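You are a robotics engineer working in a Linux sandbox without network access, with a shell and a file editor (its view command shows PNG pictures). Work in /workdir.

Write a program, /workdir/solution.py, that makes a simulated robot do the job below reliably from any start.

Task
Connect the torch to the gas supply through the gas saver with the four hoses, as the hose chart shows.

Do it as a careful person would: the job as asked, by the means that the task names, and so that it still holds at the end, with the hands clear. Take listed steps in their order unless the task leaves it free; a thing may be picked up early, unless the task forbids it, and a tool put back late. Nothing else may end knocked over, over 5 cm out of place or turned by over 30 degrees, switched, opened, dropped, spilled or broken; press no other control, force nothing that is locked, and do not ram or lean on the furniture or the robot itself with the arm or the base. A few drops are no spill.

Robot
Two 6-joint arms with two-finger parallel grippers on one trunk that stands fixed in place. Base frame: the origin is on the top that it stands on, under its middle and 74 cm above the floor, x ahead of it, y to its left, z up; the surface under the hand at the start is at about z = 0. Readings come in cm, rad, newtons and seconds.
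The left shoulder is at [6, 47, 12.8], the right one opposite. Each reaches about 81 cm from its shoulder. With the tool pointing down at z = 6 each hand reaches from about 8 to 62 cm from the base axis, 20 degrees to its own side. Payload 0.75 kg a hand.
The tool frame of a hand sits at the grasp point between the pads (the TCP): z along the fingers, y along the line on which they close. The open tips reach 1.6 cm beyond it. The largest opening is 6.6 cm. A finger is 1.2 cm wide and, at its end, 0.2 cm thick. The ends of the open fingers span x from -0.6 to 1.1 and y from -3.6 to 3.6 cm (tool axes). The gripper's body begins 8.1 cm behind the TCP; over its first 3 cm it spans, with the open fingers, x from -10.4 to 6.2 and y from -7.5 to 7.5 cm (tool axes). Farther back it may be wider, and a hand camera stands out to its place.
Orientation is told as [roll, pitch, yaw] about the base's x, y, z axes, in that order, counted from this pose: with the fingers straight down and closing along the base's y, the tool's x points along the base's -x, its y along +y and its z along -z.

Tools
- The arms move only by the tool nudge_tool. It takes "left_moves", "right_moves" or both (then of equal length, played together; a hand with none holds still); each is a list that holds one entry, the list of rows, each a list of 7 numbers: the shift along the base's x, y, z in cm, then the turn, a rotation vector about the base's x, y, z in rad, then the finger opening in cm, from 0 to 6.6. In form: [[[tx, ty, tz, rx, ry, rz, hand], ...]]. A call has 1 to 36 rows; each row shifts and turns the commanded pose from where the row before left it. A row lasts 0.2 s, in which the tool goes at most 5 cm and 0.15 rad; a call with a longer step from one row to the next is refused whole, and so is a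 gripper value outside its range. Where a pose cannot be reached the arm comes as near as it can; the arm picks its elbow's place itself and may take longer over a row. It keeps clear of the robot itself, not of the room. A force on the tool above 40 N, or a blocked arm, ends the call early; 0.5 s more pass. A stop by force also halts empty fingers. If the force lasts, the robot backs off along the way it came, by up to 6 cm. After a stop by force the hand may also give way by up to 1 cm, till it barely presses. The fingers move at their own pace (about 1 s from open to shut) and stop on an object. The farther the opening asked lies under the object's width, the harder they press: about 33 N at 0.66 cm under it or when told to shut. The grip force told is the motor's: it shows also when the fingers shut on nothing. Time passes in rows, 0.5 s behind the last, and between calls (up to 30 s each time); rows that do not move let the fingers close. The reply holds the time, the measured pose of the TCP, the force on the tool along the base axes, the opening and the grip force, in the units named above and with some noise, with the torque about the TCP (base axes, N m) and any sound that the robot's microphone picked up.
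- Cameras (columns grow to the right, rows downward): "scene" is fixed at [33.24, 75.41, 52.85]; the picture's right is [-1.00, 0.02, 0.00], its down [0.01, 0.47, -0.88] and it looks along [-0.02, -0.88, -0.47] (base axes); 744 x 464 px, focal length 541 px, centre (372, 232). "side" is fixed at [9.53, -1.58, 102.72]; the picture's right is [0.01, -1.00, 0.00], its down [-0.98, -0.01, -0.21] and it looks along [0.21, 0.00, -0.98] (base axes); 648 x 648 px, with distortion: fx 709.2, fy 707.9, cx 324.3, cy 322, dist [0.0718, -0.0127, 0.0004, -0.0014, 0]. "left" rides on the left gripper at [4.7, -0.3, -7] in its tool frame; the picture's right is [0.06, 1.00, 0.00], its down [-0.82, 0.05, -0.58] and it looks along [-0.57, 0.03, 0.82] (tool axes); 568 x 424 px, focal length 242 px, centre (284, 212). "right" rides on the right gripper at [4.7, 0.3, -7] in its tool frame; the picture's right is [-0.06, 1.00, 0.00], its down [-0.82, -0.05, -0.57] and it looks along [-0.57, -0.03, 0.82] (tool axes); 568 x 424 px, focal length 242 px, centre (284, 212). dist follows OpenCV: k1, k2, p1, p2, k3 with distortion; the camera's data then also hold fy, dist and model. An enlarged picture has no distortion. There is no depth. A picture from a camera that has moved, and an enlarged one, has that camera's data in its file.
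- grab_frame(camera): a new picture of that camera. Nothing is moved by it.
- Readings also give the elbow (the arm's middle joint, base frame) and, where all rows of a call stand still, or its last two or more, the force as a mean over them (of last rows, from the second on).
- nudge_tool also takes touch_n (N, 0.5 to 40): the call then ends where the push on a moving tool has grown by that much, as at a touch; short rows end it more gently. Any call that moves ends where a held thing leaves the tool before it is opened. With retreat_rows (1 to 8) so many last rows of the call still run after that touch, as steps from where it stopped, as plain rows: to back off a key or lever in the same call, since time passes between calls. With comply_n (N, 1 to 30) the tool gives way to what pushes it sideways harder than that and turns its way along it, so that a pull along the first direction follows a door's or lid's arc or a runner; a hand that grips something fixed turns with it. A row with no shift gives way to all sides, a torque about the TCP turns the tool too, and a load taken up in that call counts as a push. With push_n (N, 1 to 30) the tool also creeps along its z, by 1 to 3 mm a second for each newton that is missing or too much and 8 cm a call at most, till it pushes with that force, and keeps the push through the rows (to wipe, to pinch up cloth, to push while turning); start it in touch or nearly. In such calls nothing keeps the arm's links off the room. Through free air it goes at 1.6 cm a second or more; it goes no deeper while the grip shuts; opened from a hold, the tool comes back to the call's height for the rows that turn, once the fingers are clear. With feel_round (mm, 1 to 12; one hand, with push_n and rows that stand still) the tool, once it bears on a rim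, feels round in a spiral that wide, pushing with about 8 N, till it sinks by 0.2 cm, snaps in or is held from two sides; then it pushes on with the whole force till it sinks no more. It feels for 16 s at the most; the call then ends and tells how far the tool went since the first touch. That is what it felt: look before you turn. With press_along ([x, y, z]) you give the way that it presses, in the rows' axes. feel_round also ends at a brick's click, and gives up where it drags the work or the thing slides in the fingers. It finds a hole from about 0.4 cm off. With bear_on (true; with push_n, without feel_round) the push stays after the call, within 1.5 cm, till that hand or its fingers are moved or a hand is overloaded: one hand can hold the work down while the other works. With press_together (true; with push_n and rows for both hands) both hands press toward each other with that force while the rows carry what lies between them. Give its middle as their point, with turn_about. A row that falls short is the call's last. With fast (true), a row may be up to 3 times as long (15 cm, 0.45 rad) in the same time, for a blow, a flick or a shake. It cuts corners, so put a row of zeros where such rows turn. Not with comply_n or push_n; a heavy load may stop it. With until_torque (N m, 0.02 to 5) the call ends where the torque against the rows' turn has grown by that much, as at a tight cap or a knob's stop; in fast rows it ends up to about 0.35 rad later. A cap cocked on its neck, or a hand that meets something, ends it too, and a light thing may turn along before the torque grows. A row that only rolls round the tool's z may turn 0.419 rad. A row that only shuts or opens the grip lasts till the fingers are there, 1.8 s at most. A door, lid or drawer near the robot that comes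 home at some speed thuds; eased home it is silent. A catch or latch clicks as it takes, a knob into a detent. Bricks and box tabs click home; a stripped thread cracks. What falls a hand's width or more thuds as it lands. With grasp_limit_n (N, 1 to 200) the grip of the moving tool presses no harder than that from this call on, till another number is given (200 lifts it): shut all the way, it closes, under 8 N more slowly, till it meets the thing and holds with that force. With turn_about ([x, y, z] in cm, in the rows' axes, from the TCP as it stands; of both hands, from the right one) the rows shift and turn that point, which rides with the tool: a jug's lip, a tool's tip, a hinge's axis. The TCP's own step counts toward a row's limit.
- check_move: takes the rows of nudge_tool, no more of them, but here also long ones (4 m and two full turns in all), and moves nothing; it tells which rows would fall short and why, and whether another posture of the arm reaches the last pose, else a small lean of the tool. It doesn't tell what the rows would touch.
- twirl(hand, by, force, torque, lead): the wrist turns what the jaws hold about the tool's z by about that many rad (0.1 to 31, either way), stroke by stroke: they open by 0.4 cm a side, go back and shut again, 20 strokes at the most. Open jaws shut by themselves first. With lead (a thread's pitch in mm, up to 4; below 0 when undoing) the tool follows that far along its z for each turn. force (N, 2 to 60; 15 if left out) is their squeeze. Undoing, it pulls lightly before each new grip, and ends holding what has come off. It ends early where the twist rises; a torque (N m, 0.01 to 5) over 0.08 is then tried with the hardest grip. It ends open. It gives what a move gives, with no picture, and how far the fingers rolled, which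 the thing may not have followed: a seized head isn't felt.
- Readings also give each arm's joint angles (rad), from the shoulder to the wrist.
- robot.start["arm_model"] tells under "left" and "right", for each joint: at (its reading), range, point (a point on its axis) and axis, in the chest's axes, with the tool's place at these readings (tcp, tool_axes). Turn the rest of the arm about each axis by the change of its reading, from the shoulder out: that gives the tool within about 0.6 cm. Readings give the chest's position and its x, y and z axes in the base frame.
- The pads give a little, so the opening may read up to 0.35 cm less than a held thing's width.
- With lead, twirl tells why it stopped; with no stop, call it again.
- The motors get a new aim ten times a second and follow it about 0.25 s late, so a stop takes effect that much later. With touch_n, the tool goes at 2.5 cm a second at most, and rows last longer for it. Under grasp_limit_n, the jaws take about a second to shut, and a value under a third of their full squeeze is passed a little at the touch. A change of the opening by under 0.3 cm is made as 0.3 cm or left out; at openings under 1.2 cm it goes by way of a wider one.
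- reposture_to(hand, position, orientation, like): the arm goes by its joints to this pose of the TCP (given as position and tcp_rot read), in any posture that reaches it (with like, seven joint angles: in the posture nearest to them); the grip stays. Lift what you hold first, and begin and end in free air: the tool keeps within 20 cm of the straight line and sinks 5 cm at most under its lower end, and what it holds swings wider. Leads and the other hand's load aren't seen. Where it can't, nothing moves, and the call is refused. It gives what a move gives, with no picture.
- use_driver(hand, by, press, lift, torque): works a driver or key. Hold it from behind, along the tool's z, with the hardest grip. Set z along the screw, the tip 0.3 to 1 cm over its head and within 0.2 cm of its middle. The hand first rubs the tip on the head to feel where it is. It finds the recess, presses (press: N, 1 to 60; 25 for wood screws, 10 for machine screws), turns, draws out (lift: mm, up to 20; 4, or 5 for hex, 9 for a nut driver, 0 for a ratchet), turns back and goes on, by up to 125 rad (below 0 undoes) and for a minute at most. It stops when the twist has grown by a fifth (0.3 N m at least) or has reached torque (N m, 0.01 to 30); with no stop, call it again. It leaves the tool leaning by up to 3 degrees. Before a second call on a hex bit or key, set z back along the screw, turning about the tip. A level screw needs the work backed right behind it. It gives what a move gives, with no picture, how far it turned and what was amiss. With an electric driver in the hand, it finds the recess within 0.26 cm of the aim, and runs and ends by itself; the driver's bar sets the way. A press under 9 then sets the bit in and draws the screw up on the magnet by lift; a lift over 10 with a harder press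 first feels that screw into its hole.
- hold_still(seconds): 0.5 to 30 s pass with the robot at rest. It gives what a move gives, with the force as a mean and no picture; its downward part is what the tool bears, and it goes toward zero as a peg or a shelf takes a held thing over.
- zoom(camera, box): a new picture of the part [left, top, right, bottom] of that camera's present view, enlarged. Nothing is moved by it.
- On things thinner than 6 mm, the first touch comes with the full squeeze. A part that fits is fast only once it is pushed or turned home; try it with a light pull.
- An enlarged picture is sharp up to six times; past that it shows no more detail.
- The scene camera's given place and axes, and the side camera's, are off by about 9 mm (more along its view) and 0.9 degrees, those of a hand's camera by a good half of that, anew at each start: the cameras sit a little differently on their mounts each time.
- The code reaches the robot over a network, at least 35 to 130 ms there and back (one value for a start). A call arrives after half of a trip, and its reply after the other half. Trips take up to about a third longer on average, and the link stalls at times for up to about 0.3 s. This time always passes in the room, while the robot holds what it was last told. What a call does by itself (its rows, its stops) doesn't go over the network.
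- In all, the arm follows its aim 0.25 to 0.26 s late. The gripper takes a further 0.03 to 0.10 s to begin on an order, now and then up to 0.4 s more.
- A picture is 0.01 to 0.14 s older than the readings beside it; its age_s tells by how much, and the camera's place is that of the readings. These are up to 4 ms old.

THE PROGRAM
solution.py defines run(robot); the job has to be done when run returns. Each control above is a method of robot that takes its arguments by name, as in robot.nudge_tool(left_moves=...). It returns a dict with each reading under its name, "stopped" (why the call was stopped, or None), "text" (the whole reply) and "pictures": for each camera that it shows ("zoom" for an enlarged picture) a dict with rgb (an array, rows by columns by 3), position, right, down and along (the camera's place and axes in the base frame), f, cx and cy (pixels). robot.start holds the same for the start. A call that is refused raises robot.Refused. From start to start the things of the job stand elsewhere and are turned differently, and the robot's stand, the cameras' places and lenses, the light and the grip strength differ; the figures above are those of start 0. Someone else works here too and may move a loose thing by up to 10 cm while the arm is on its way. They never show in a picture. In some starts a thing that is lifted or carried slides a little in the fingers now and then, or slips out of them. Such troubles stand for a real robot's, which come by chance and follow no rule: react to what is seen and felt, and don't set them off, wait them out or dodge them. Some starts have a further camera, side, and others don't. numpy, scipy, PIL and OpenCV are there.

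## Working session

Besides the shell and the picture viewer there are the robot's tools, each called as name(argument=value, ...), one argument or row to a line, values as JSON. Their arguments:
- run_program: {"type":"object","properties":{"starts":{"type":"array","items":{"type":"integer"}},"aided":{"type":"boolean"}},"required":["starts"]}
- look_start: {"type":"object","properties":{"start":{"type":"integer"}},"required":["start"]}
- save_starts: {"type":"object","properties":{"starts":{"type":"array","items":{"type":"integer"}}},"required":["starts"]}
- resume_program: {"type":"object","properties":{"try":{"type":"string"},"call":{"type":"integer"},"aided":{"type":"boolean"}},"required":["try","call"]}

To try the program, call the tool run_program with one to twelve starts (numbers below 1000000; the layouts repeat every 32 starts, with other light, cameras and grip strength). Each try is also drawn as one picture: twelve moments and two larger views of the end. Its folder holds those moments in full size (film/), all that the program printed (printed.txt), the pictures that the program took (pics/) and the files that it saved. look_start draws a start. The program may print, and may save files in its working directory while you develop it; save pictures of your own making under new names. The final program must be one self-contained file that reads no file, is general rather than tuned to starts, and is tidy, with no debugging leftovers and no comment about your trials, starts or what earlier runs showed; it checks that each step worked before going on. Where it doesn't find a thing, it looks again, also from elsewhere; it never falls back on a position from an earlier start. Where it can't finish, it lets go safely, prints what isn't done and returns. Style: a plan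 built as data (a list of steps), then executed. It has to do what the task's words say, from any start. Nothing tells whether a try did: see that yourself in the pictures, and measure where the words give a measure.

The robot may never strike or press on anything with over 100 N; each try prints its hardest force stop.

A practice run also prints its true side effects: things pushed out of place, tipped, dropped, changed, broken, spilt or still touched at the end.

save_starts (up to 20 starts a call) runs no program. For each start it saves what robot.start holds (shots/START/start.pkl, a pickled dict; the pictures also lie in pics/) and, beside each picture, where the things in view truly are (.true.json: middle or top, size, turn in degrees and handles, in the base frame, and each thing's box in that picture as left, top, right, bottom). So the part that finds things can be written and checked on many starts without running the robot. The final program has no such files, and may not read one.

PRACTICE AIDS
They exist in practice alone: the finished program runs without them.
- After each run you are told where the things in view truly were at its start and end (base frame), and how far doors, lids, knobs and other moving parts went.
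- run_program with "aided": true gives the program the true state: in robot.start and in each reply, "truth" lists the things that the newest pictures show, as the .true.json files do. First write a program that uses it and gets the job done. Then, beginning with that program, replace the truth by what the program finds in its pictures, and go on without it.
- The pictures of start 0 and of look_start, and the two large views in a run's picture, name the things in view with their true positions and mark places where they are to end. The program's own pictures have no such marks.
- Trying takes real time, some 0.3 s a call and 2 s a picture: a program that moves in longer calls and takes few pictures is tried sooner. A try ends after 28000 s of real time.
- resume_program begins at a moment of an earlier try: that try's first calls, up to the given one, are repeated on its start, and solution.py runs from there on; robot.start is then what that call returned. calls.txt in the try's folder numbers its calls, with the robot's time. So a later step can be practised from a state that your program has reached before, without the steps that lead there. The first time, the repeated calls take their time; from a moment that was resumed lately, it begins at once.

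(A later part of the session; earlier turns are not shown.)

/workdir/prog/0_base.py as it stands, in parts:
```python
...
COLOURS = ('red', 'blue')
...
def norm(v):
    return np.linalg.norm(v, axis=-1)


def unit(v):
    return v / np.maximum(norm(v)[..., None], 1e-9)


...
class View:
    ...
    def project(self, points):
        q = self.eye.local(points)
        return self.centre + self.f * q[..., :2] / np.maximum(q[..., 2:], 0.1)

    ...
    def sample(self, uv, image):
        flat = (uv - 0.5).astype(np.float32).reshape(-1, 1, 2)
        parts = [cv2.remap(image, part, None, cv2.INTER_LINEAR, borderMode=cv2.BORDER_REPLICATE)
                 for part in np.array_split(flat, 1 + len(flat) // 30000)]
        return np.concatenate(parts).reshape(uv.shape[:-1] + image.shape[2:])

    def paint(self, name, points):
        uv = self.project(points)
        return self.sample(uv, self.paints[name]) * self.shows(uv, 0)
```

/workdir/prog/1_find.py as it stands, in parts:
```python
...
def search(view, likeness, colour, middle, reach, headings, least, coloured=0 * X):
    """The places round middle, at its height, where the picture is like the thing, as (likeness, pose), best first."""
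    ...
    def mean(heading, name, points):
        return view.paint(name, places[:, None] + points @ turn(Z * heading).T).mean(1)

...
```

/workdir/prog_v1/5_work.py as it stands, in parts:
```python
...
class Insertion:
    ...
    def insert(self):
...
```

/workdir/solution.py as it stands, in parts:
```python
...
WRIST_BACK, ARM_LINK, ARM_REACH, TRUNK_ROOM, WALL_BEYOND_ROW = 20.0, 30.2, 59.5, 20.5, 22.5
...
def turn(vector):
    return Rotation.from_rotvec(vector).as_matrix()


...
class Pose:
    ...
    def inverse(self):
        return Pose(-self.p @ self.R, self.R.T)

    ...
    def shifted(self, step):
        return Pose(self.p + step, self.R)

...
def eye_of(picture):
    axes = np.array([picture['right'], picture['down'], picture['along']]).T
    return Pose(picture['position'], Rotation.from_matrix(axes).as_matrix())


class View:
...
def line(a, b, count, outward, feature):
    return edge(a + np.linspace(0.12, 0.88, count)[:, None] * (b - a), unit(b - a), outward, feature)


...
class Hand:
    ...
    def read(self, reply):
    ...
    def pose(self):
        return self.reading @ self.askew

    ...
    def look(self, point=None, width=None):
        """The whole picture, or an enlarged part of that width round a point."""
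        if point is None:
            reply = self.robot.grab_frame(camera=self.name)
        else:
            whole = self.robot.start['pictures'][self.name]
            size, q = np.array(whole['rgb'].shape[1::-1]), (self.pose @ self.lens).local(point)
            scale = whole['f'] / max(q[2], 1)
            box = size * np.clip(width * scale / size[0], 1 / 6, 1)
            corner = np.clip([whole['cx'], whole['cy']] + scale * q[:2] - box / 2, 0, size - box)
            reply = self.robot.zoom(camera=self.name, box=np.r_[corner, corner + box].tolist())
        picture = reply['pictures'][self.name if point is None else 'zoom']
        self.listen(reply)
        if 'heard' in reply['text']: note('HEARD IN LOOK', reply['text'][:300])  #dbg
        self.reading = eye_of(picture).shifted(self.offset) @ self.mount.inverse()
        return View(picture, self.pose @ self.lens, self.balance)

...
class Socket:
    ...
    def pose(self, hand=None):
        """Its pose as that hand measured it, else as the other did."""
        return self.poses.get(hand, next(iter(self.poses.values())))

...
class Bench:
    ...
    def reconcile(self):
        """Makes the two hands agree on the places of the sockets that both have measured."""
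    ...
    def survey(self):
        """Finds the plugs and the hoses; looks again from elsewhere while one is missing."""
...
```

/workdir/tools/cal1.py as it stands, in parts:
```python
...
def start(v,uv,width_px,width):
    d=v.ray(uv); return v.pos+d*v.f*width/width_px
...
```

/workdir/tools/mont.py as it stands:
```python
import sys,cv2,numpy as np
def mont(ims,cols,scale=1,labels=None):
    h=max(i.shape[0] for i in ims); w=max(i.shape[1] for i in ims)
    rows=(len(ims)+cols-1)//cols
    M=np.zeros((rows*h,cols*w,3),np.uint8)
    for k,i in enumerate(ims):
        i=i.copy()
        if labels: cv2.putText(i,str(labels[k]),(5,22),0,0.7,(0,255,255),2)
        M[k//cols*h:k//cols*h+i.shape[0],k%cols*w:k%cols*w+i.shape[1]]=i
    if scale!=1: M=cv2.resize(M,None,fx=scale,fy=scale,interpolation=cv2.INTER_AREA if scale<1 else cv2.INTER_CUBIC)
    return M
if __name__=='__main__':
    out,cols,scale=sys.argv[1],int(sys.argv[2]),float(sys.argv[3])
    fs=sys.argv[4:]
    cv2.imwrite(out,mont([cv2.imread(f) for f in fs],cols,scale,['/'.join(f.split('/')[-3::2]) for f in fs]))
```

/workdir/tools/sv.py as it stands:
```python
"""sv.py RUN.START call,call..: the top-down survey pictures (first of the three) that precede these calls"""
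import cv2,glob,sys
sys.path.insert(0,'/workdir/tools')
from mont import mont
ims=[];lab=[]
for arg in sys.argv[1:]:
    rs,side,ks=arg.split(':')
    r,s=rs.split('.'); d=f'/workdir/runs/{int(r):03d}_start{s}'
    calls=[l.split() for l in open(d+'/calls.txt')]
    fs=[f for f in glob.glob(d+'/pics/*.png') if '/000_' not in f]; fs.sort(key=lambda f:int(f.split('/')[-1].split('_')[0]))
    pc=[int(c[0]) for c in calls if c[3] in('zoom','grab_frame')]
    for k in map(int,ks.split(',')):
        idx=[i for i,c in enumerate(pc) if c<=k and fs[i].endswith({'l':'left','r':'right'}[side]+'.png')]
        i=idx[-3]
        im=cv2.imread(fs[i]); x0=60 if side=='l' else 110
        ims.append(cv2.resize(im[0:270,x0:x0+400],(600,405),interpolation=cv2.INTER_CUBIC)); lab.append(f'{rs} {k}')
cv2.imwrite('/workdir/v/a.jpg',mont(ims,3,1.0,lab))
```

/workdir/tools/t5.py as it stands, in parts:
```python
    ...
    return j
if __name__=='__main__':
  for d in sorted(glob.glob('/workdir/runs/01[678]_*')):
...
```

```bash
cd /workdir && for s in 0 2; do echo == $s; grep -E '>>>|SETBACK|tug |   hose [rb]' runs/023_start$s/notes.txt | cut -c1-150 | sed -n '33,52p'; done; python tools/sv.py 23.0:r:91,386,440 23.2:r:91,372,520
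```

```text
== 0
[393]    hose blue 1.3 [30. -8. 15.] torch  covered []
[393]    hose red 3.0 [27. -3. 15.] [ 28. -17.  15.]  covered [[18.0, -17.0]]
[393]    hose blue 3.8 gas saver IN supply  covered []
[393]    hose red 3.8 gas saver IN supply  covered []
[393] >>> the red socket of the gas saver OUT right 0.18 0.0
[443]    hose blue 2.6 [35. -7. 30.] torch  covered [[29.0, -10.0], [29.0, -10.0], [28.0, -10.0], [27.0, -11.0], [27.0, -11.0]]
[443]    hose red 3.5 [ 28. -24. -45.] gas saver OUT  covered [[22.0, -17.0], [22.0, -16.0]]
[443]    hose blue 3.7 gas saver IN supply  covered []
[443]    hose red 3.9 gas saver IN supply  covered []
[443] >>> the red socket of the torch right 0.3 0.0
[498]    hose blue 1.3 [ 38. -14.  15.] torch  covered []
[498]    hose blue 3.7 gas saver IN supply  covered []
[498]    hose red 3.9 gas saver IN supply  covered []
[498]    hose red 5.5 gas saver OUT torch  covered [[32.0, -14.0], [32.0, -15.0]]
[498] >>> the blue socket of the gas saver OUT right 0.3 0.0
[506] SETBACK plug a hose into the blue socket of the gas saver OUT the right hand did not get to its place
[522]    hose blue 1.6 [ 39. -15.   0.] torch  covered []
[522]    hose blue 3.5 gas saver IN supply  covered []
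[522]    hose red 4.0 supply gas saver IN  covered []
[522]    hose red 5.0 torch gas saver OUT  covered [[31.0, -15.0], [32.0, -14.0]]
== 2
[398]    hose blue 1.5 [31. 31.  0.] gas saver IN  covered []
[398]    hose blue 1.6 [28. -9. 15.] torch  covered []
[398]    hose red 2.8 [27. -5. 45.] torch  covered [[23.0, -10.0], [23.0, -11.0]]
[398]    hose red 3.6 supply gas saver IN  covered []
[398] >>> the blue socket of the supply left 0.3 0.0
[455]    hose blue 1.3 [28. -9. 15.] torch  covered []
[455]    hose red 2.4 [27. -5. 45.] torch  covered [[23.0, -10.0], [23.0, -11.0]]
[455]    hose blue 3.2 gas saver IN supply  covered []
[455]    hose red 3.6 supply gas saver IN  covered []
[455] >>> the red socket of the gas saver OUT right 0.3 0.0
[506]    hose blue 1.9 [ 36. -14.   0.] torch  covered []
[506]    hose blue 3.5 gas saver IN supply  covered []
[506]    hose red 3.7 supply gas saver IN  covered []
[506]    hose red 4.9 torch gas saver OUT  covered [[27.0, -14.0], [28.0, -13.0], [29.0, -13.0]]
[506] >>> the blue socket of the gas saver OUT right 0.3 0.0
[510]    tug right 17 [ 21.37 -14.97   0.43] [ 0.   0.  28.3] 0.3 0 [-4.5  0.   0. ] 4.7
[520] SETBACK plug a hose into the blue socket of the gas saver OUT its plug had to be drawn clear first
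[536]    hose blue 1.5 [ 33. -15.  -7.] torch  covered []
[536]    hose red 3.3 supply gas saver IN  covered []
[536]    hose blue 3.4 gas saver IN supply  covered []
```

View /workdir/v/a.jpg

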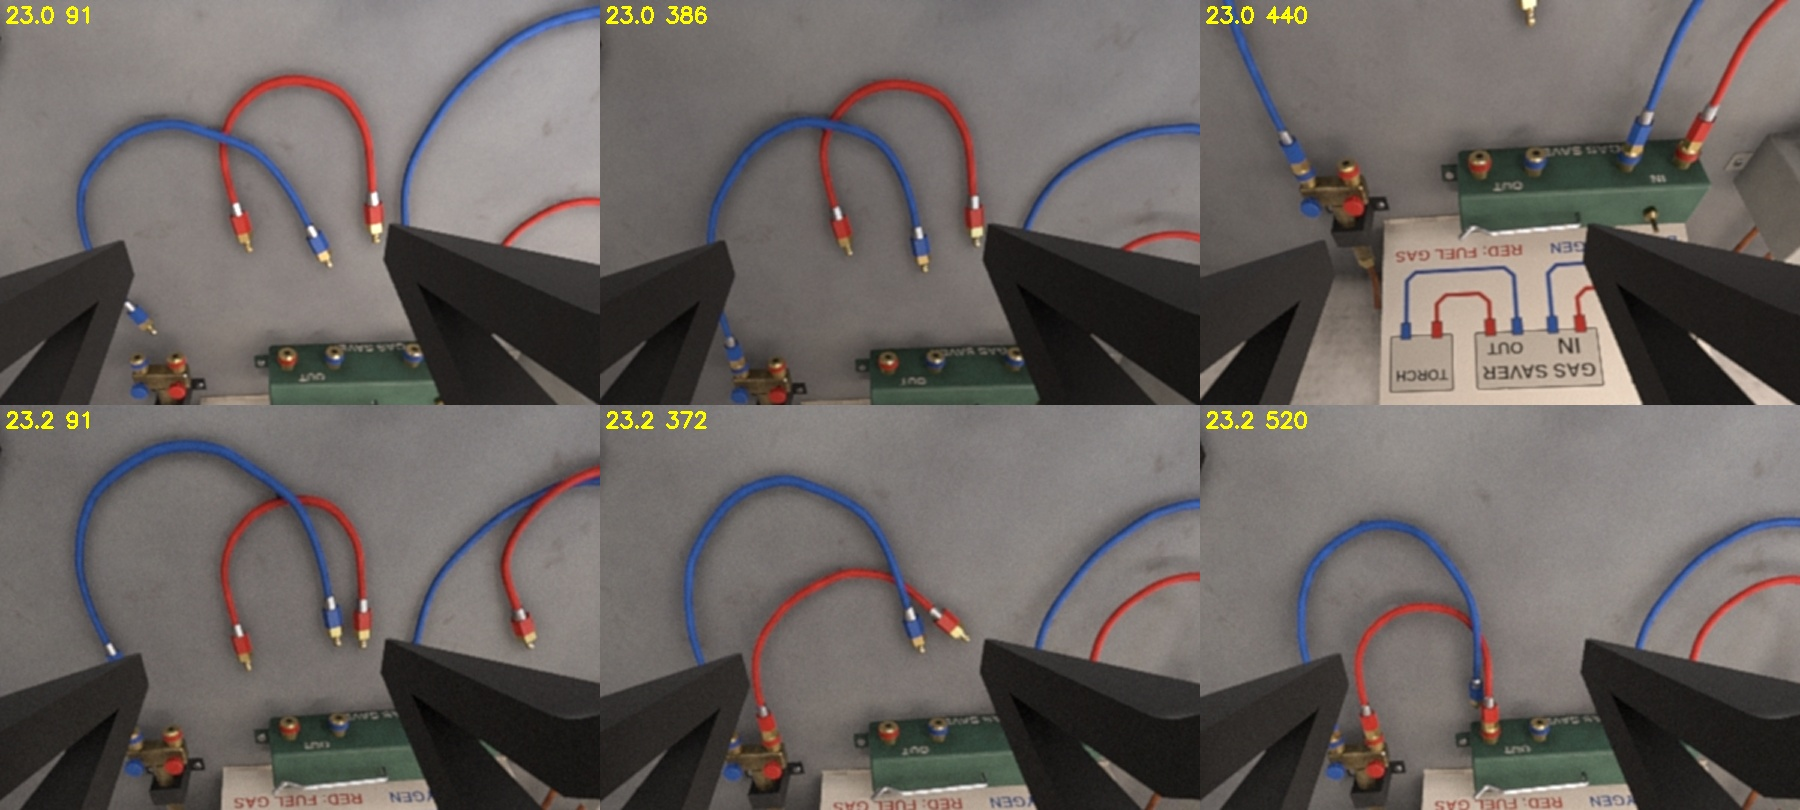

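```bash
cd /workdir && ls runs | sed 's/_start/ /' | awk '{a[$1]=a[$1]" "$2} END{for(k in a) print k":"a[k]}' | sort | tail -9; cat tools/t6.py | head -40; ls runs/023_start12/pics | head -12; cat runs/023_start12/pics/093_left.json; grep -E "^\[[0-9]+\] (left|right) the|askew|fingers" runs/023_start12/notes.txt; nproc
```

```text
015: 0 3
016: 12 16 17 18 2 24 25 3 30 31 5 9
017: 0
018: 2 3 5 9
019: 12 16 17 18 2 24 3 5
020: 2
021: 1 10 11 16 24 25 30 31 4 6 7 8
022: 13 14 15 19 20 21 22 23 26 27 4 8
023: 0 12 16 17 18 2 28 29 3 5 8 9
import sys,pickle,time,os
os.chdir('/tmp'); sys.path.insert(0,'/workdir')
from solution import *
class R: start=pickle.load(open('/workdir/shots/8/start.pkl','rb'))
b=Bench([Hand(R,n) for n in('left','right')])
ys=dict(zip([(p,c) for p,cs in zip(PORTS,['br','rb','br','rb']) for c in ({'b':'blue','r':'red'}[k] for k in cs)],[29.5,23.5,9,3,-7,-13,-27.5,-32.5]))
for k,s in b.sockets.items():
    for h in b.hands:
        if h.side*ys[k]>-10: s.poses[h]=Pose([43.7,ys[k]+h.side,4.5])
b.reconcile(); print([s.pose().p[1] for s in b.sockets.values()])
from scipy.interpolate import splprep,splev
def hose(colour,pts,sa=None,sb=None):
    t,_=splprep(np.array(pts,float).T,s=0); P=np.array(splev(np.linspace(0,1,400),t)).T
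    s=np.r_[0,np.cumsum(norm(np.diff(P,axis=0)))]; q=np.arange(0,s[-1],.7); path=np.c_[np.interp(q,s,P[:,0]),np.interp(q,s,P[:,1]),0*q+.45]
    ends=[End(colour,heading_along(p[0]*[1,1,0]+.87*Z,p[0]-p[2])@Pose(-FERRULE_END*X),k and b.sockets[k,colour]) for p,k in((path,sa),(path[::-1],sb))]
    class V:
        def at_height(p,h): return p*[1,1,0]+h*Z
    path=held_up(V,path,ends)
    for e,o,p in((ends[0],ends[1],path),(ends[1],ends[0],path[::-1])):
        e.other,e.path,e.covered=o,p,path[:0]
        if e.socket: e.socket.state='home'
    b.ends+=ends; print(colour,len(path)*.7); return ends
hose('red',[(39.5,9),(33,9.5),(29,16),(33,23),(39.5,23.5)],'gas saver IN','supply')
e=hose('blue',[(41.5,5.5),(35,11),(28,17),(22,25),(28,30),(39.5,29.5)],None,'supply')[0]
s=b.sockets['gas saver IN','blue']
def best(e,s):
    t=time.time(); T=sorted(tugs(b,e,s),key=lambda t:t.cost); print(len(T),time.time()-t)
    for t in T[:3]+[t for t in T if t.k>=7][:2]: print(t.hand.name,t.k,show(t.spot),t.tilt,round(t.angle,2),t.shift,round(t.cost,2))
    b.tugged=np.r_[b.tugged,[T[0].spot.p,T[0].spot.p+T[0].shift]]
for _ in range(3): best(e,s)
print([round(float(b.burden(s)),1) for s in b.sockets.values()])
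b.ends=[]
for s in b.sockets.values(): s.state='empty'
e=hose('red',[(17,17),(21,13),(28,10),(34,9),(39.5,9)],None,'gas saver IN')[0]; print(show(e.pose)); best(e,b.sockets['supply','red'])
000_left.json
000_left.png
000_right.json
000_right.png
000_scene.json
000_scene.png
000_side.json
000_side.png
002_left.json
002_left.png
004_left.json
004_left.png
{"position": [11.88, 14.07, 39.01], "right": [-0.0613, 0.9981, 0.0088], "down": [0.8039, 0.0441, 0.5931], "along": [0.5916, 0.0434, -0.805], "f": 242.1, "cx": 284.0, "cy": 212.0, "age_s": 0.115}[7] left fingers [-0.29 -0.44  0.31] 1.0
[14] right fingers [ 0.56 -0.69 -0.42] 0.93
[41] left the blue socket of the supply [43.42 29.29  4.53] [ 0.   1.  -0.7]
[41] left the red socket of the supply [43.43 23.25  4.55] [ 0.   0.8 -0.8]
[41] left the red socket of the gas saver IN [43.39  8.74  4.56] [ 0.   0.5 -0.7]
[41] left the blue socket of the gas saver IN [43.34  2.75  4.59] [ 0.   0.9 -0.5]
[41] left the blue socket of the gas saver OUT [43.38 -7.26  4.56] [ 0.   0.3 -0.4]
[41] askew [ 0.31  0.8  -0.24]
[75] right the blue socket of the torch [ 43.55 -32.85   4.41] [ 0.   0.3 -0.5]
[75] right the red socket of the torch [ 43.66 -27.93   4.43] [ 0.  -0.2 -0.3]
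[75] right the red socket of the gas saver OUT [ 43.71 -13.5    4.54] [ 0.  -0.1 -0.3]
[75] right the blue socket of the gas saver OUT [43.69 -7.53  4.53] [ 0.   0.1 -0.3]
[75] right the blue socket of the gas saver IN [43.64  2.46  4.53] [ 0.   0.6 -0.2]
[75] right the red socket of the gas saver IN [43.74  8.48  4.45] [ 0.  -0.  -0.5]
[75] askew [-1.33 -0.77 -1.05]
[410] SETBACK plug a hose into the blue socket of the torch the blue plug has swung round in the fingers
[656] SETBACK plug a hose into the blue socket of the torch the blue plug does not sit in the fingers as it should
[779] SETBACK plug a hose into the blue socket of the torch the blue plug does not sit in the fingers as it should
[865] SETBACK plug a hose into the blue socket of the torch the blue plug does not sit in the fingers as it should
[1316] SETBACK plug a hose into the red socket of the supply the red plug does not sit in the fingers as it should
[1376] SETBACK plug a hose into the red socket of the supply the red plug does not sit in the fingers as it should
[1436] SETBACK plug a hose into the red socket of the supply the red plug does not sit in the fingers as it should
[1632] SETBACK plug a hose into the red socket of the gas saver IN the red plug does not sit in the fingers as it should
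[1689] SETBACK plug a hose into the red socket of the gas saver IN the red plug does not sit in the fingers as it should
[1746] SETBACK plug a hose into the red socket of the gas saver IN the red plug does not sit in the fingers as it should
2
```

```bash
cd /workdir && cat > tools/replay.py <<'E'
"""Replays surveys from saved pictures. load(run, start, nth) -> Bench with ends (views kept in bench.views)."""
import sys,pickle,os,re,glob,json
os.chdir('/tmp'); sys.path.insert(0,'/workdir')
import solution as S
from solution import *
from PIL import Image
LATEST={}
for d in sorted(glob.glob('/workdir/runs/0[12]*_start*')):
    r,s=re.findall(r'(\d+)_start(\d+)',d)[0]
    if int(r)>=19: LATEST[int(s)%32]=(int(r),int(s))
def nums(t): return np.array(list(map(float,t.split())))
def surveys(r,s):
    txt=open(f'/workdir/runs/{r:03d}_start{s}/notes.txt').read()
    return sorted({int(k) for k in re.findall(r'\[(\d+)\]    hose (?:red|blue)',txt)})
def pic(f):
    p=json.load(open(f[:-4]+'.json')); p['rgb']=np.array(Image.open(f).convert('RGB')); return p
def load(r,s,call=None,run_survey=True):
    d=f'/workdir/runs/{r:03d}_start{s}'
    txt=open(d+'/notes.txt').read(); call=call or surveys(r,s)[0]
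    class R: start=pickle.load(open('/workdir/shots/8/start.pkl','rb'))
    b=Bench([Hand(R,n) for n in('left','right')]); H={h.name:h for h in b.hands}
    calls=[l.split() for l in open(d+'/calls.txt')]
    fs=[f for f in glob.glob(d+'/pics/*.png') if '/000_' not in f]; fs.sort(key=lambda f:int(f.split('/')[-1].split('_')[0]))
    pc=[int(c[0]) for c in calls if c[3] in('zoom','grab_frame')]
    for n,v in re.findall(r'(left|right) fingers \[(.*?)\]',txt): H[n].lens=H[n].mount.shifted(-nums(v))
    for h,v in zip(b.hands,re.findall(r'askew \[(.*?)\]',txt)): h.askew=Pose(R=turn(np.radians(nums(v))))
    for n,c,p,v in re.findall(r'\] (left|right) the (red|blue) socket of the (.*?) \[(.*?)\]',txt): b.sockets[p,c].poses[H[n]]=Pose(nums(v))
    for h in b.hands: h.wall=max(h.wall,max(h.side*k.poses[h].p[1] for k in b.sockets.values() if h in k.poses)+WALL_BEYOND_ROW)
    b.reconcile()
    for k,c,p in re.findall(r'\[(\d+)\] RESULT the (red|blue) socket of the (.*?) (?:True|False)',txt):
        if int(k)<call: b.sockets[p,c].state='home'
    b.views={}
    for h in b.hands:
        own=[i for i,c in enumerate(pc) if fs[i].endswith(h.name+'.png')]
        h.balance=130/np.median(pic(fs[own[0]])['rgb'][:140].reshape(-1,3),0)
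        views=[]
        for i in [i for i in own if pc[i]<=call][-3:]:
            p=pic(fs[i]); views.append(View(p,eye_of(p).shifted(h.offset)@h.mount.inverse()@h.askew@h.lens,h.balance))
        b.views[h.name]=views
        h.travel=lambda *a,**k:None; h.park=lambda:None; h.look=partial(next,itertools.cycle(views))
    if run_survey: b.survey()
    for h in b.hands: del h.travel,h.park,h.look
    return b
def draw(b,label='',k=6):
    im=np.full((42*k+20,90*k,3),235,np.uint8)
    def px(p): return (int((45-p[1])*k),int((52-p[0])*k+10))
    C={'red':(40,40,220),'blue':(220,110,30)}
    for s in b.sockets.values(): cv2.circle(im,px(s.pose().p+X),k,C[s.colour],1)
    for e in b.ends:
        cv2.polylines(im,[np.array([px(p) for p in e.path])],False,C[e.colour],2,cv2.LINE_AA)
        cv2.line(im,px(e.pose.out(-1*X)),px(e.pose.out(2.5*X)),C[e.colour],2 if e.hidden else k+2)
    for e in b.ends:
        for p in e.covered: cv2.circle(im,px(p),4,C['red' if e.colour=='blue' else 'blue'],-1)
    cv2.putText(im,label,(4,im.shape[0]-8),0,0.7,(0,0,0),2); return im
if __name__=='__main__':
    out={}
    for L in map(int,sys.argv[2:]):
        b=load(*LATEST[L]); b.views=None
        for h in b.hands: h.robot=None
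        out[L]=b
    pickle.dump(out,open(sys.argv[1],'wb'))
E
(python tools/replay.py /workdir/v/L0.pkl $(seq 0 15) & python tools/replay.py /workdir/v/L1.pkl $(seq 16 31); wait); cat > tools/all.py <<'E'
import sys; sys.path.insert(0,'/workdir/tools')
from replay import *
B={**pickle.load(open('/workdir/v/L0.pkl','rb')),**pickle.load(open('/workdir/v/L1.pkl','rb'))}
if __name__=='__main__':
    ims=[draw(B[k],str(k),5) for k in range(32)]
    cv2.imwrite('/workdir/v/a.png',np.vstack([np.hstack([cv2.copyMakeBorder(i,1,1,1,1,0) for i in ims[r*4:r*4+4]]) for r in range(8)]))
E
python tools/all.py
```

```text
(no output)
```

View /workdir/v/a.png

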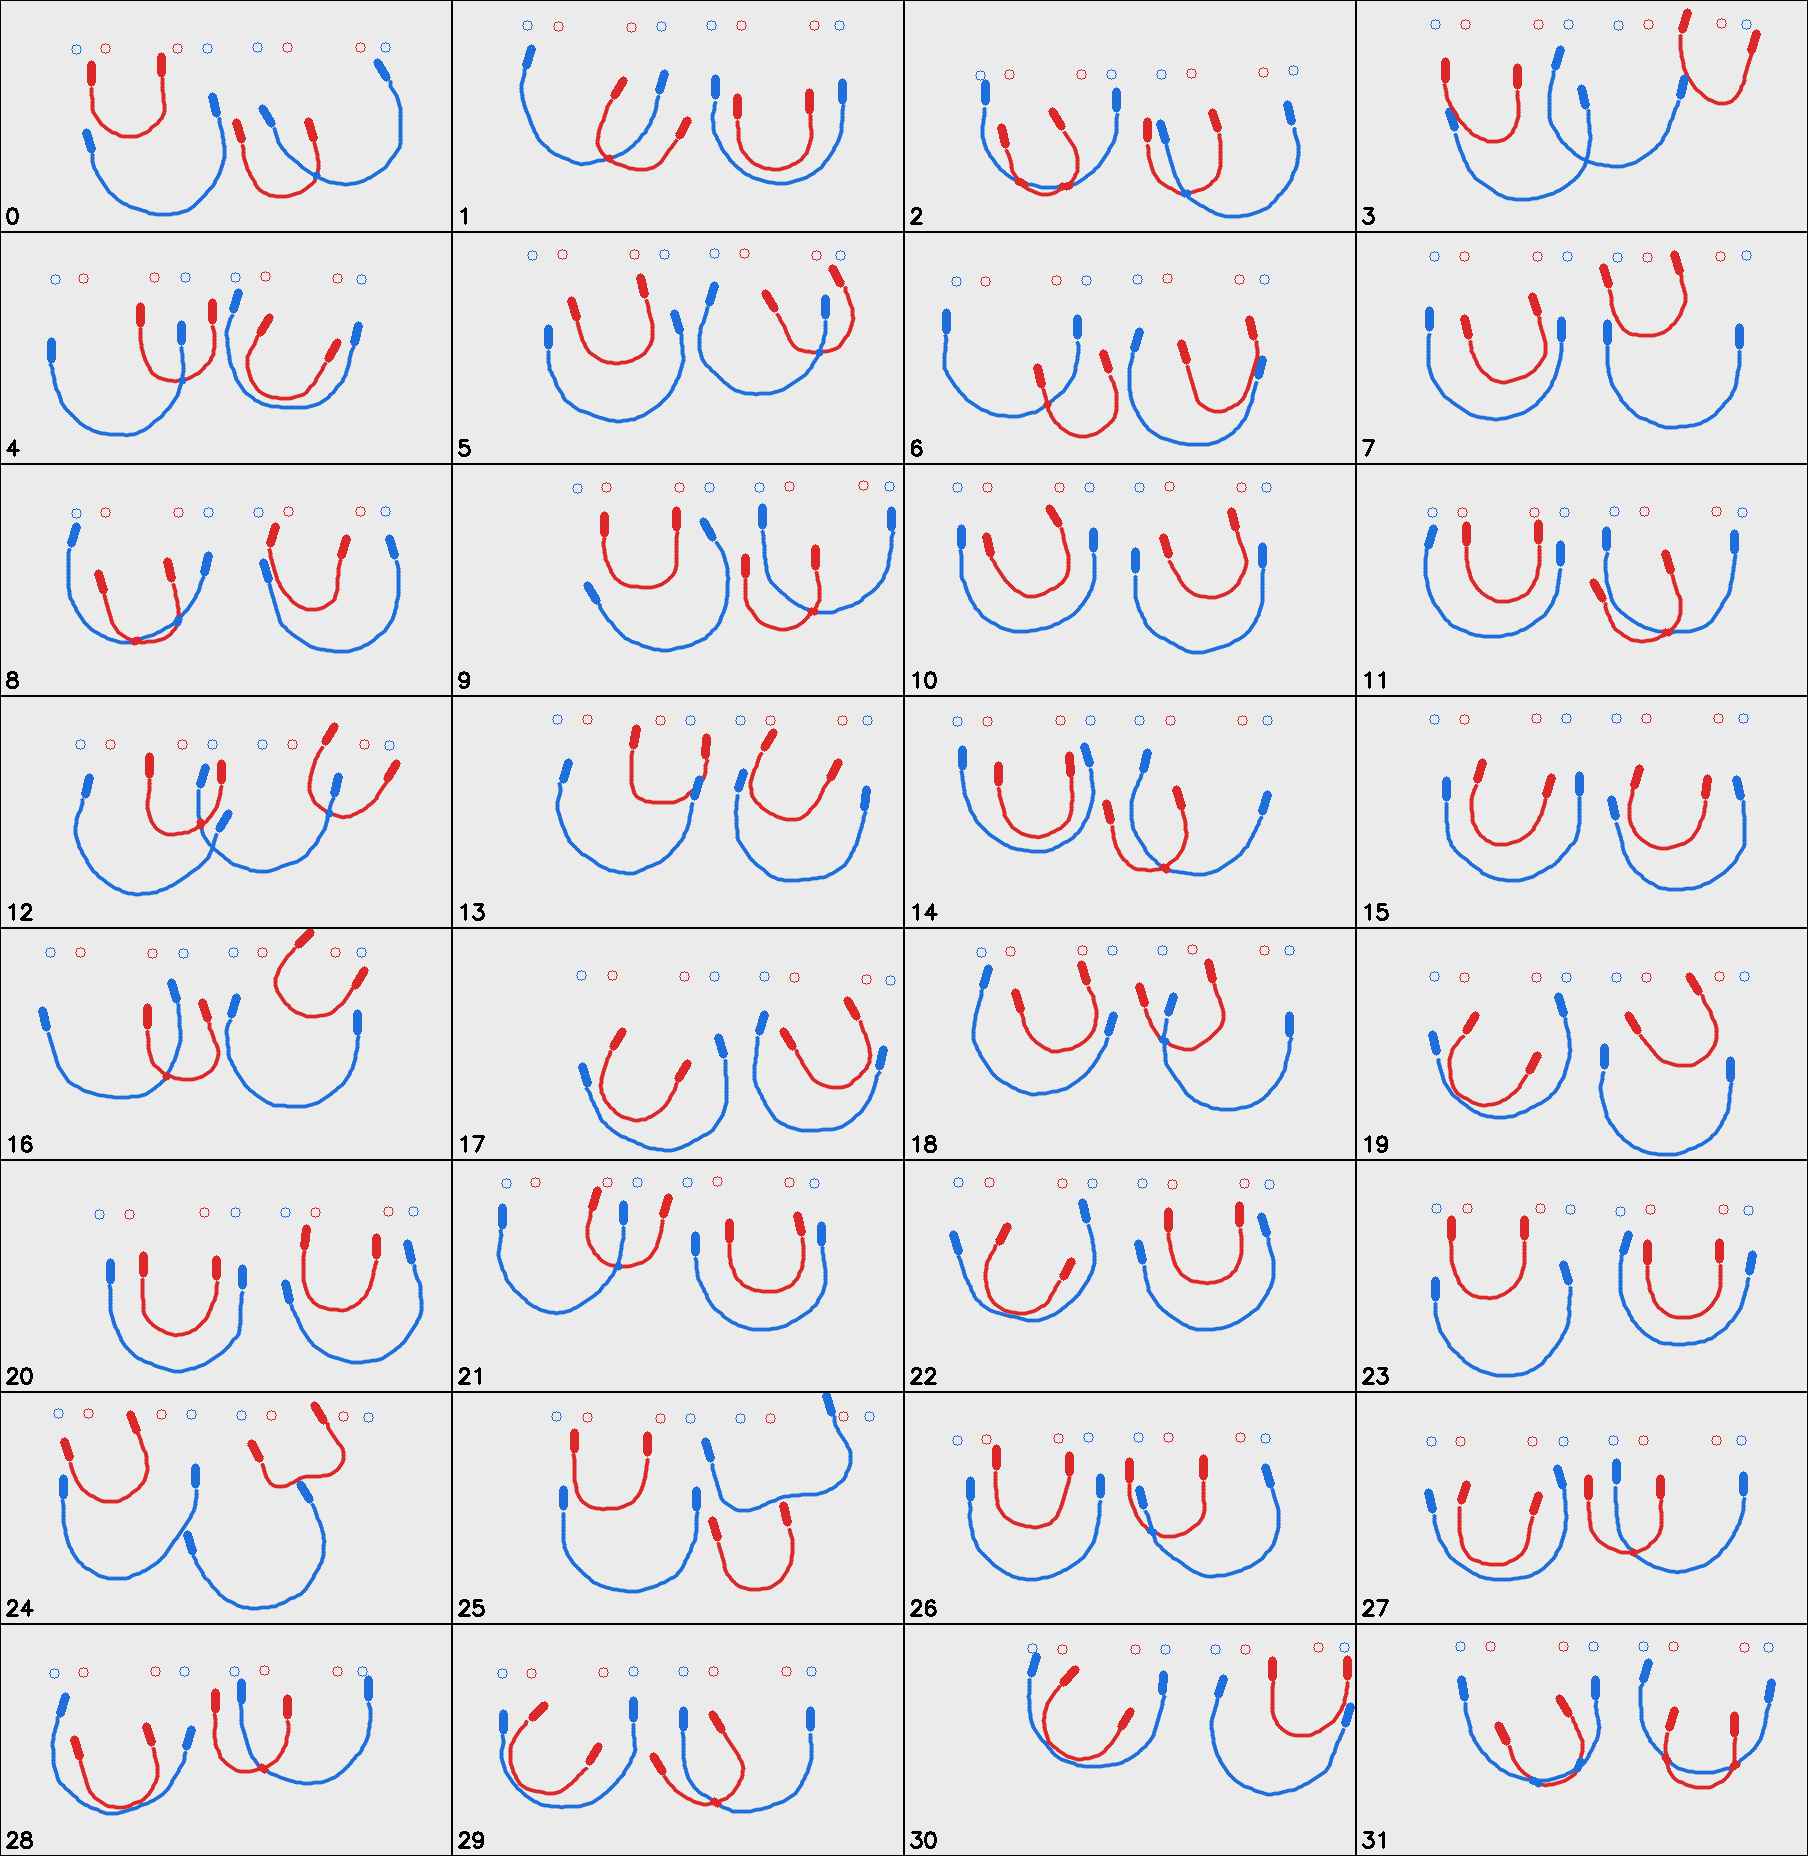

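```bash
cd /workdir && cat > tools/x1.py <<'E'
import sys; sys.path.insert(0,'/workdir/tools')
from replay import *
out=[]
for r,s in ((23,3),(19,3),(23,12),(19,12)):
    b=load(r,s); A,Bb=[e for e in b.ends[::2] if e.colour=='blue']
    D=norm(A.path[:,None,:2]-Bb.path[:,:2]); i,j=np.unravel_index(D.argmin(),D.shape); c=A.path[i]
    row=[]
    for n in('left','right'):
        for v in b.views[n][:2]:
            g=np.arange(-4,4,.04); P=c+np.stack(np.broadcast_arrays(-g[:,None],-g[None],0),-1)
            row.append(np.clip(v.sample(v.project(P),v.rgb)[...,::-1]*1.3,0,255).astype(np.uint8))
    out.append(np.hstack(row))
cv2.imwrite('/workdir/v/a.png',np.vstack([np.hstack(out[:2]),np.hstack(out[2:])]))
E
python tools/x1.py
```

```text
(no output)
```

View /workdir/v/a.png

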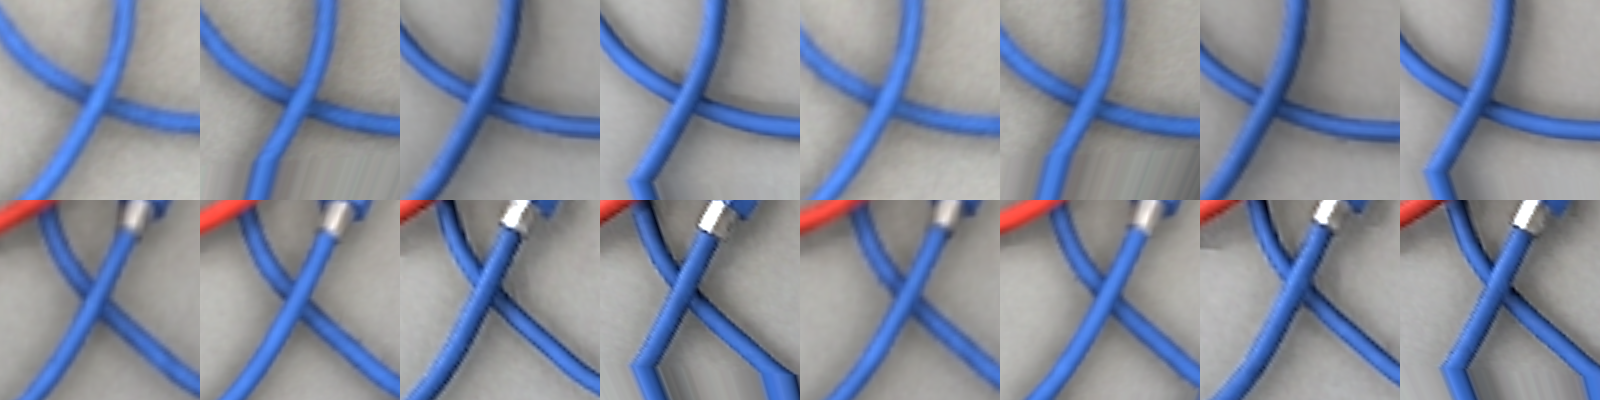

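```bash
cd /workdir && cat > tools/order.py <<'E'
import re,glob,sys
N={('blue','supply'):'B1',('red','supply'):'R1',('red','gas saver IN'):'R2',('blue','gas saver IN'):'B2',('blue','gas saver OUT'):'B3',('red','gas saver OUT'):'R3',('red','torch'):'R4',('blue','torch'):'B4'}
def order(d):
    out=[]
    for l in open(d+'/notes.txt'):
        m=re.search(r'(RESULT|SETBACK plug a hose into|SETBACK check the plug in) the (red|blue) socket of the (supply|gas saver IN|gas saver OUT|torch) (.*)',l)
        if m:
            n=N[m[2],m[3]]
            out.append(n+('' if m[4].startswith('True') else '?') if m[1]=='RESULT' else n.lower()+('t' if 'drawn clear' in m[4] else '!'))
        if 'force above' in l: out.append('F')
    return ' '.join(out)
if __name__=='__main__':
    for a in sys.argv[1:]:
        for d in sorted(glob.glob(f'/workdir/runs/{a[1:]}_start*') if a[0]=='r' else [d for d in glob.glob('/workdir/runs/0[12]*_start*') if int(d.split('start')[1])%32==int(a) and int(d[14:17])>=16]):
            print(d[14:].ljust(13),order(d)[:200])
E
python tools/order.py 0 2 4 5 18 21 26 12 3 8 31
```

```text
017_start0    B4 B3 B1 R2 B2 R3 R4 R1
023_start0    B4 r1t R1 B1 R2 B2 R3 R4 b3! b3! b3! b3! b3! B3Traceback (most recent call last):
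  File "/workdir/tools/order.py", line 15, in <module>
    print(d[14:].ljust(13),order(d)[:200])
                           ~~~~~^^^
  File "/workdir/tools/order.py", line 5, in order
    for l in open(d+'/notes.txt'):
             ~~~~^^^^^^^^^^^^^^^^
FileNotFoundError: [Errno 2] No such file or directory: '/workdir/runs/016_start2/notes.txt'
```

```bash
cd /workdir && sed -i 's/int(d\[14:17\])>=16/int(d[14:17])>=17/' tools/order.py && python tools/order.py 0 2 4 5 18 21 26 12 3 8 31 1 6 9 11 14 16 27 28 29
```

```text
017_start0    B4 B3 B1 R2 B2 R3 R4 R1
023_start0    B4 r1t R1 B1 R2 B2 R3 R4 b3! b3! b3! b3! b3! B3
018_start2    
019_start2    R3 R1 B4 R2 B2 b2! B3 R4 b1t B1 B2Traceback (most recent call last):
  File "/workdir/tools/order.py", line 15, in <module>
    print(d[14:].ljust(13),order(d)[:200])
                           ~~~~~^^^
  File "/workdir/tools/order.py", line 5, in order
    for l in open(d+'/notes.txt'):
             ~~~~^^^^^^^^^^^^^^^^
FileNotFoundError: [Errno 2] No such file or directory: '/workdir/runs/020_start2/notes.txt'
```

```bash
cd /workdir && sed -i "s/    for l in open(d+'\/notes.txt'):/    for l in open(d+'\/notes.txt') if glob.glob(d+'\/notes.txt') else ():/" tools/order.py && python tools/order.py 2 4 5 18 21 26 12 3 8 31 1 6 9 11 14 16 27 28 29
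```

```text
018_start2    
019_start2    R3 R1 B4 R2 B2 b2! B3 R4 b1t B1 B2
020_start2    
023_start2    R1 B4 R2 B2 R4 b1t B1 R3 b3t b3! b3! b3! b3! b3! b3! b3t B3
021_start4    B3 r3t R2 B1 B4 b2t b2t B2 r1! r4! r1! r3! r4! r1! r3! r4! r1! r3! r4! r1! r3! r4! r1! r3! r4! r1! r3! r4! r1! r3! r4! r1! r3! r4!
022_start4    R4 R1 B2 R2 B1 B3 B4 R3
018_start5    
019_start5    R2 B3 R1 B1 B2 R3 R4 B4
023_start5    R2 R1 B1 B2 B3 R3 R4 B4
019_start18   R2 B2 R4 B4 b1t R1 B1 R3 B3
023_start18   R2 B2 R4 B4 b1t R1 B1 B3 r3t R3
022_start21   R4 B2 R2 B3 R1 R3 B4 b1! b1t B1
022_start26   B1 R2? B4 B2 R4 r1t R1 R3 B3
019_start12   R4 B3 B1 R1 r3t r2t R2 B2 B4 R3
023_start12   B1 B3 R2 R4 R1 b4! b2t B2 b4t B4? B4? b4! B4? b4! B4? b4! B4? b4! r3t B4? b4! b4! r3t r3! r3! r3t R3 b4! r1! R1? r1! R1? r1! R1? r1! R1? r2! R2? r2! R2? r2! R2? r2! R2? r2! R2?
018_start3    b3! R1 R4 B2 B1 R2 b4t r3t R3 B3 b4! b4! b4! b4! b4! b4! b4! b4!
019_start3    b3t R1 B3 R4 B1 R2 r3t b2! B2 B4 R3
023_start3    R1 b3t R4 B3 B1 R2 b2t B2 b4t B4 r3! r3t R3
021_start8    R1 R3 R2 B3 R4 B4 b1t b2t B1 b2t b2t b2! b2! b2t b2t b2! b2!
022_start8    R1 R3 B3 R4 B4 b1! b1! R2 b2! b2! b1t b2t B1 b2! b2! b2! b2! b2! b2!
023_start8    R1 R3 B3 R4 B4 b1t B1 B2 R2
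021_start31   R1 R4 R3 B1 R2 B2 B3 B4
021_start1    R3 R4 R1 B1 B3 B4 B2 R2
021_start6    R1 R4 B3 B1 R3 B4 R2 B2
018_start9    R3 R1 B1 R2 B2 B3 R4 B4
023_start9    R3 B2 R1 B1 R2 B3 R4 B4
021_start11   B4 R3 R2 B2 B3 R4 r1t b1t B1 R1
022_start14   R2 R4 B1 R1 B2 B4 B3 R3
019_start16   
021_start16   R4 R1 B1 R2 B2 b3! b4! b3! b4! r3t R3 B3 B4
023_start16   R4 R1 B1 B3 R2 B2 B4 R3
022_start27   R2 B1 B2 R3 R1 B3 R4 B4
023_start28   R3 R2 B2 B3 R4 B4 R1 B1
023_start29   R2 B4 R1 B1 B2 R4 R3 B3
```

```bash
cd /workdir && python - <<'E'
import cv2,glob,sys
sys.path.insert(0,'tools')
from mont import mont
ims=[];lab=[]
for r in ('017_start0','022_start4','022_start21','023_start18','023_start5','023_start8'):
    f=sorted(glob.glob(f'runs/{r}/film/*.png'))[-1]; im=cv2.imread(f); h,w=im.shape[:2]
    ims.append(cv2.resize(im[int(h*.3):int(h*.95),int(w*.3):int(w*.85)],(560,412),interpolation=cv2.INTER_CUBIC)); lab.append(r)
cv2.imwrite('v/a.jpg',mont(ims,3,1.0,lab))
E
```

```text
(no output)
```

View /workdir/v/a.jpg

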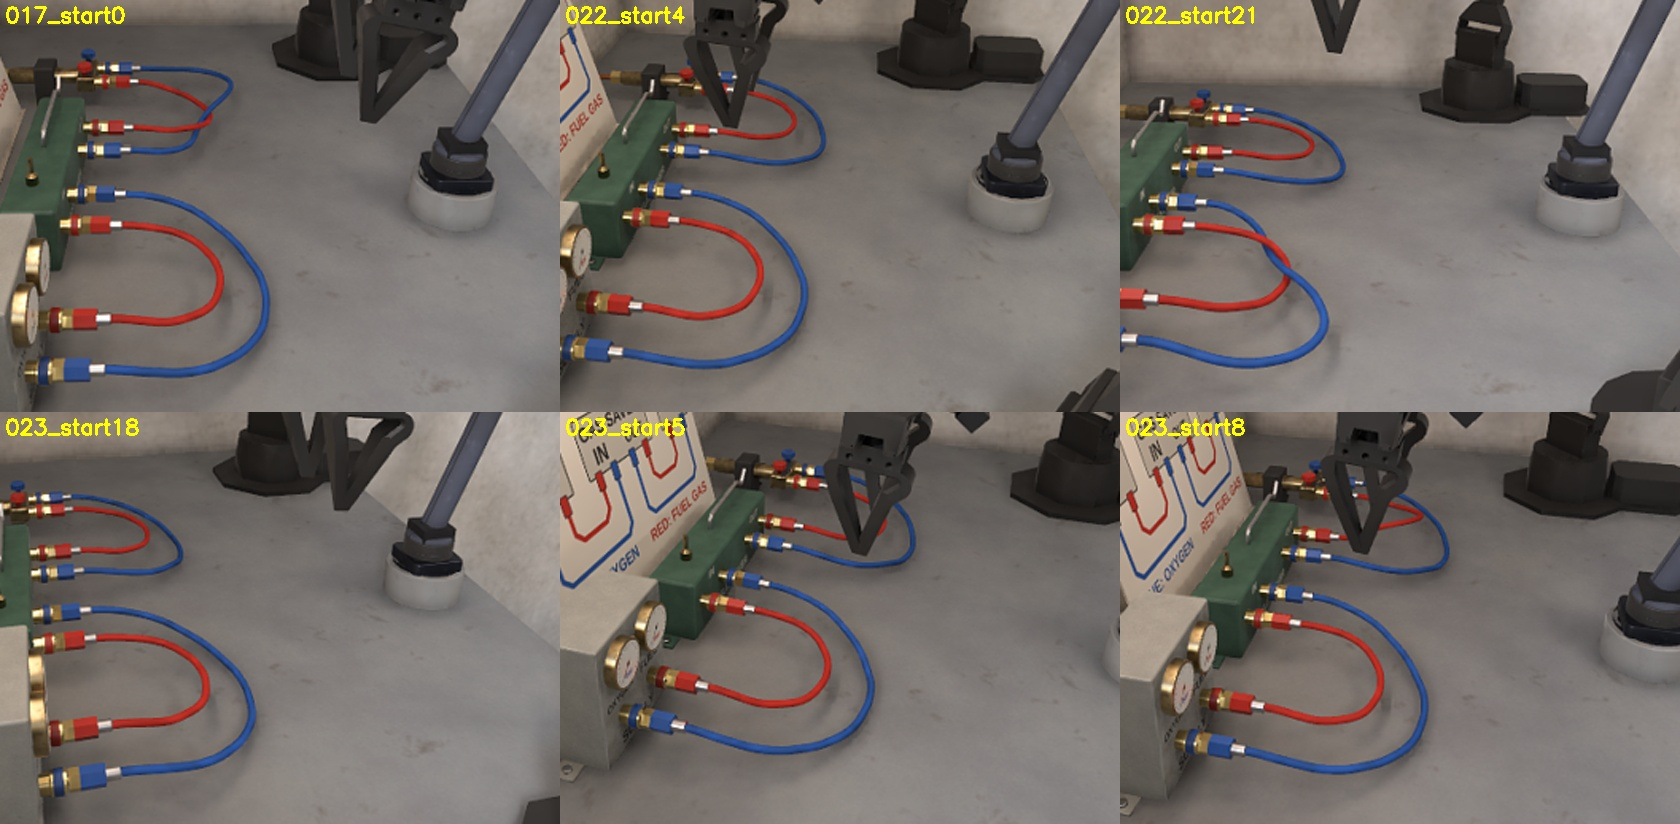

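```bash
cd /workdir && cat > tools/x2.py <<'E'
import sys; sys.path.insert(0,'/workdir/tools')
from replay import *
def seams(views, colour, path):
    way = unit(np.gradient(path, axis=0))[:, None, None]
    strip = path[:, None, None] + np.linspace(-0.6, 0.6, 7)[:, None, None] * way + np.array([-0.15, 0, 0.15])[:, None] * np.cross(Z, way)
    rough, weight = [], []
    for view in views:
        rgb = view.sample(view.project(strip), view.rgb)
        rough.append(norm(np.diff(rgb, 2, axis=1)).mean((1, 2)) / norm(rgb).mean((1, 2)))
        weight.append(sum(view.paint(name, strip) for name in COLOURS).mean((1, 2)) ** 2 + 1e-6)
    return np.average(rough, 0, weight)
def seams2(views, colour, path):
    way = unit(np.gradient(path, axis=0))[:, None, None]
    strip = path[:, None, None] + np.linspace(-0.7, 0.7, 8)[:, None, None] * way + np.array([-0.15, 0, 0.15])[:, None] * np.cross(Z, way)
    rough, weight = [], []
    for view in views:
        rgb = view.sample(view.project(strip), view.rgb).mean(2)
        rough.append(norm(np.diff(rgb, 1, axis=1)).mean(1) / norm(rgb).mean(1))
        weight.append(sum(view.paint(name, strip) for name in COLOURS).mean((1, 2)) ** 2 + 1e-6)
    return np.average(rough, 0, weight)
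def work(r,s,call=None):
    b=load(r,s,call); A,Bb=[e for e in b.ends[::2] if e.colour=='blue']
    D=norm(A.path[:,None,:2]-Bb.path[:,:2]); i,j=np.unravel_index(D.argmin(),D.shape)
    if D.min()>.7: print(r,s,call,'none'); return
    if A.path[:,1].mean()<Bb.path[:,1].mean(): A,Bb,i,j=Bb,A,j,i
    for f in seams,seams2:
        print(r,s,call,f.__name__,end=' ')
        for n in('left','right'):
            a,c=(f(b.views[n],'blue',e.path) for e in (A,Bb))
            print(n,'top %.3f bottom %.3f (median %.3f)'%(a[max(i-1,0):i+2].max(),c[max(j-1,0):j+2].max(),np.median(a)),end=' | ')
        print()
for a in ((23,3),(19,3),(18,3),(23,12),(19,12),(23,12,142),(23,12,355),(23,12,429)): work(*a)
E
python tools/x2.py
```

```text
23 3 None seams left top 0.027 bottom 0.176 (median 0.025) | right top 0.211 bottom 0.158 (median 0.026) | 
23 3 None seams2 left top 0.034 bottom 0.149 (median 0.018) | right top 0.138 bottom 0.149 (median 0.021) | 
19 3 None seams left top 0.085 bottom 0.170 (median 0.023) | right top 0.271 bottom 0.117 (median 0.031) | 
19 3 None seams2 left top 0.060 bottom 0.133 (median 0.016) | right top 0.179 bottom 0.161 (median 0.022) | 
18 3 None seams left top 0.022 bottom 0.169 (median 0.024) | right top 0.216 bottom 0.209 (median 0.035) | 
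18 3 None seams2 left top 0.012 bottom 0.148 (median 0.016) | right top 0.122 bottom 0.204 (median 0.025) | 
23 12 None seams left top 0.034 bottom 0.185 (median 0.024) | right top 0.434 bottom 0.223 (median 0.048) | 
23 12 None seams2 left top 0.035 bottom 0.137 (median 0.017) | right top 0.261 bottom 0.226 (median 0.031) | 
19 12 None seams left top 0.030 bottom 0.158 (median 0.025) | right top 0.213 bottom 0.166 (median 0.073) | 
19 12 None seams2 left top 0.014 bottom 0.138 (median 0.018) | right top 0.093 bottom 0.144 (median 0.047) | 
23 12 142 seams left top 0.079 bottom 0.186 (median 0.025) | right top 0.090 bottom 0.177 (median 0.032) | 
23 12 142 seams2 left top 0.055 bottom 0.156 (median 0.015) | right top 0.049 bottom 0.164 (median 0.021) | 
23 12 355 seams left top 0.036 bottom 0.183 (median 0.030) | right top 0.171 bottom 0.313 (median 0.047) | 
23 12 355 seams2 left top 0.023 bottom 0.178 (median 0.018) | right top 0.128 bottom 0.217 (median 0.032) | 
23 12 429 seams left top 0.016 bottom 0.150 (median 0.023) | right top 0.262 bottom 0.285 (median 0.060) | 
23 12 429 seams2 left top 0.016 bottom 0.129 (median 0.016) | right top 0.175 bottom 0.185 (median 0.029) | 
```

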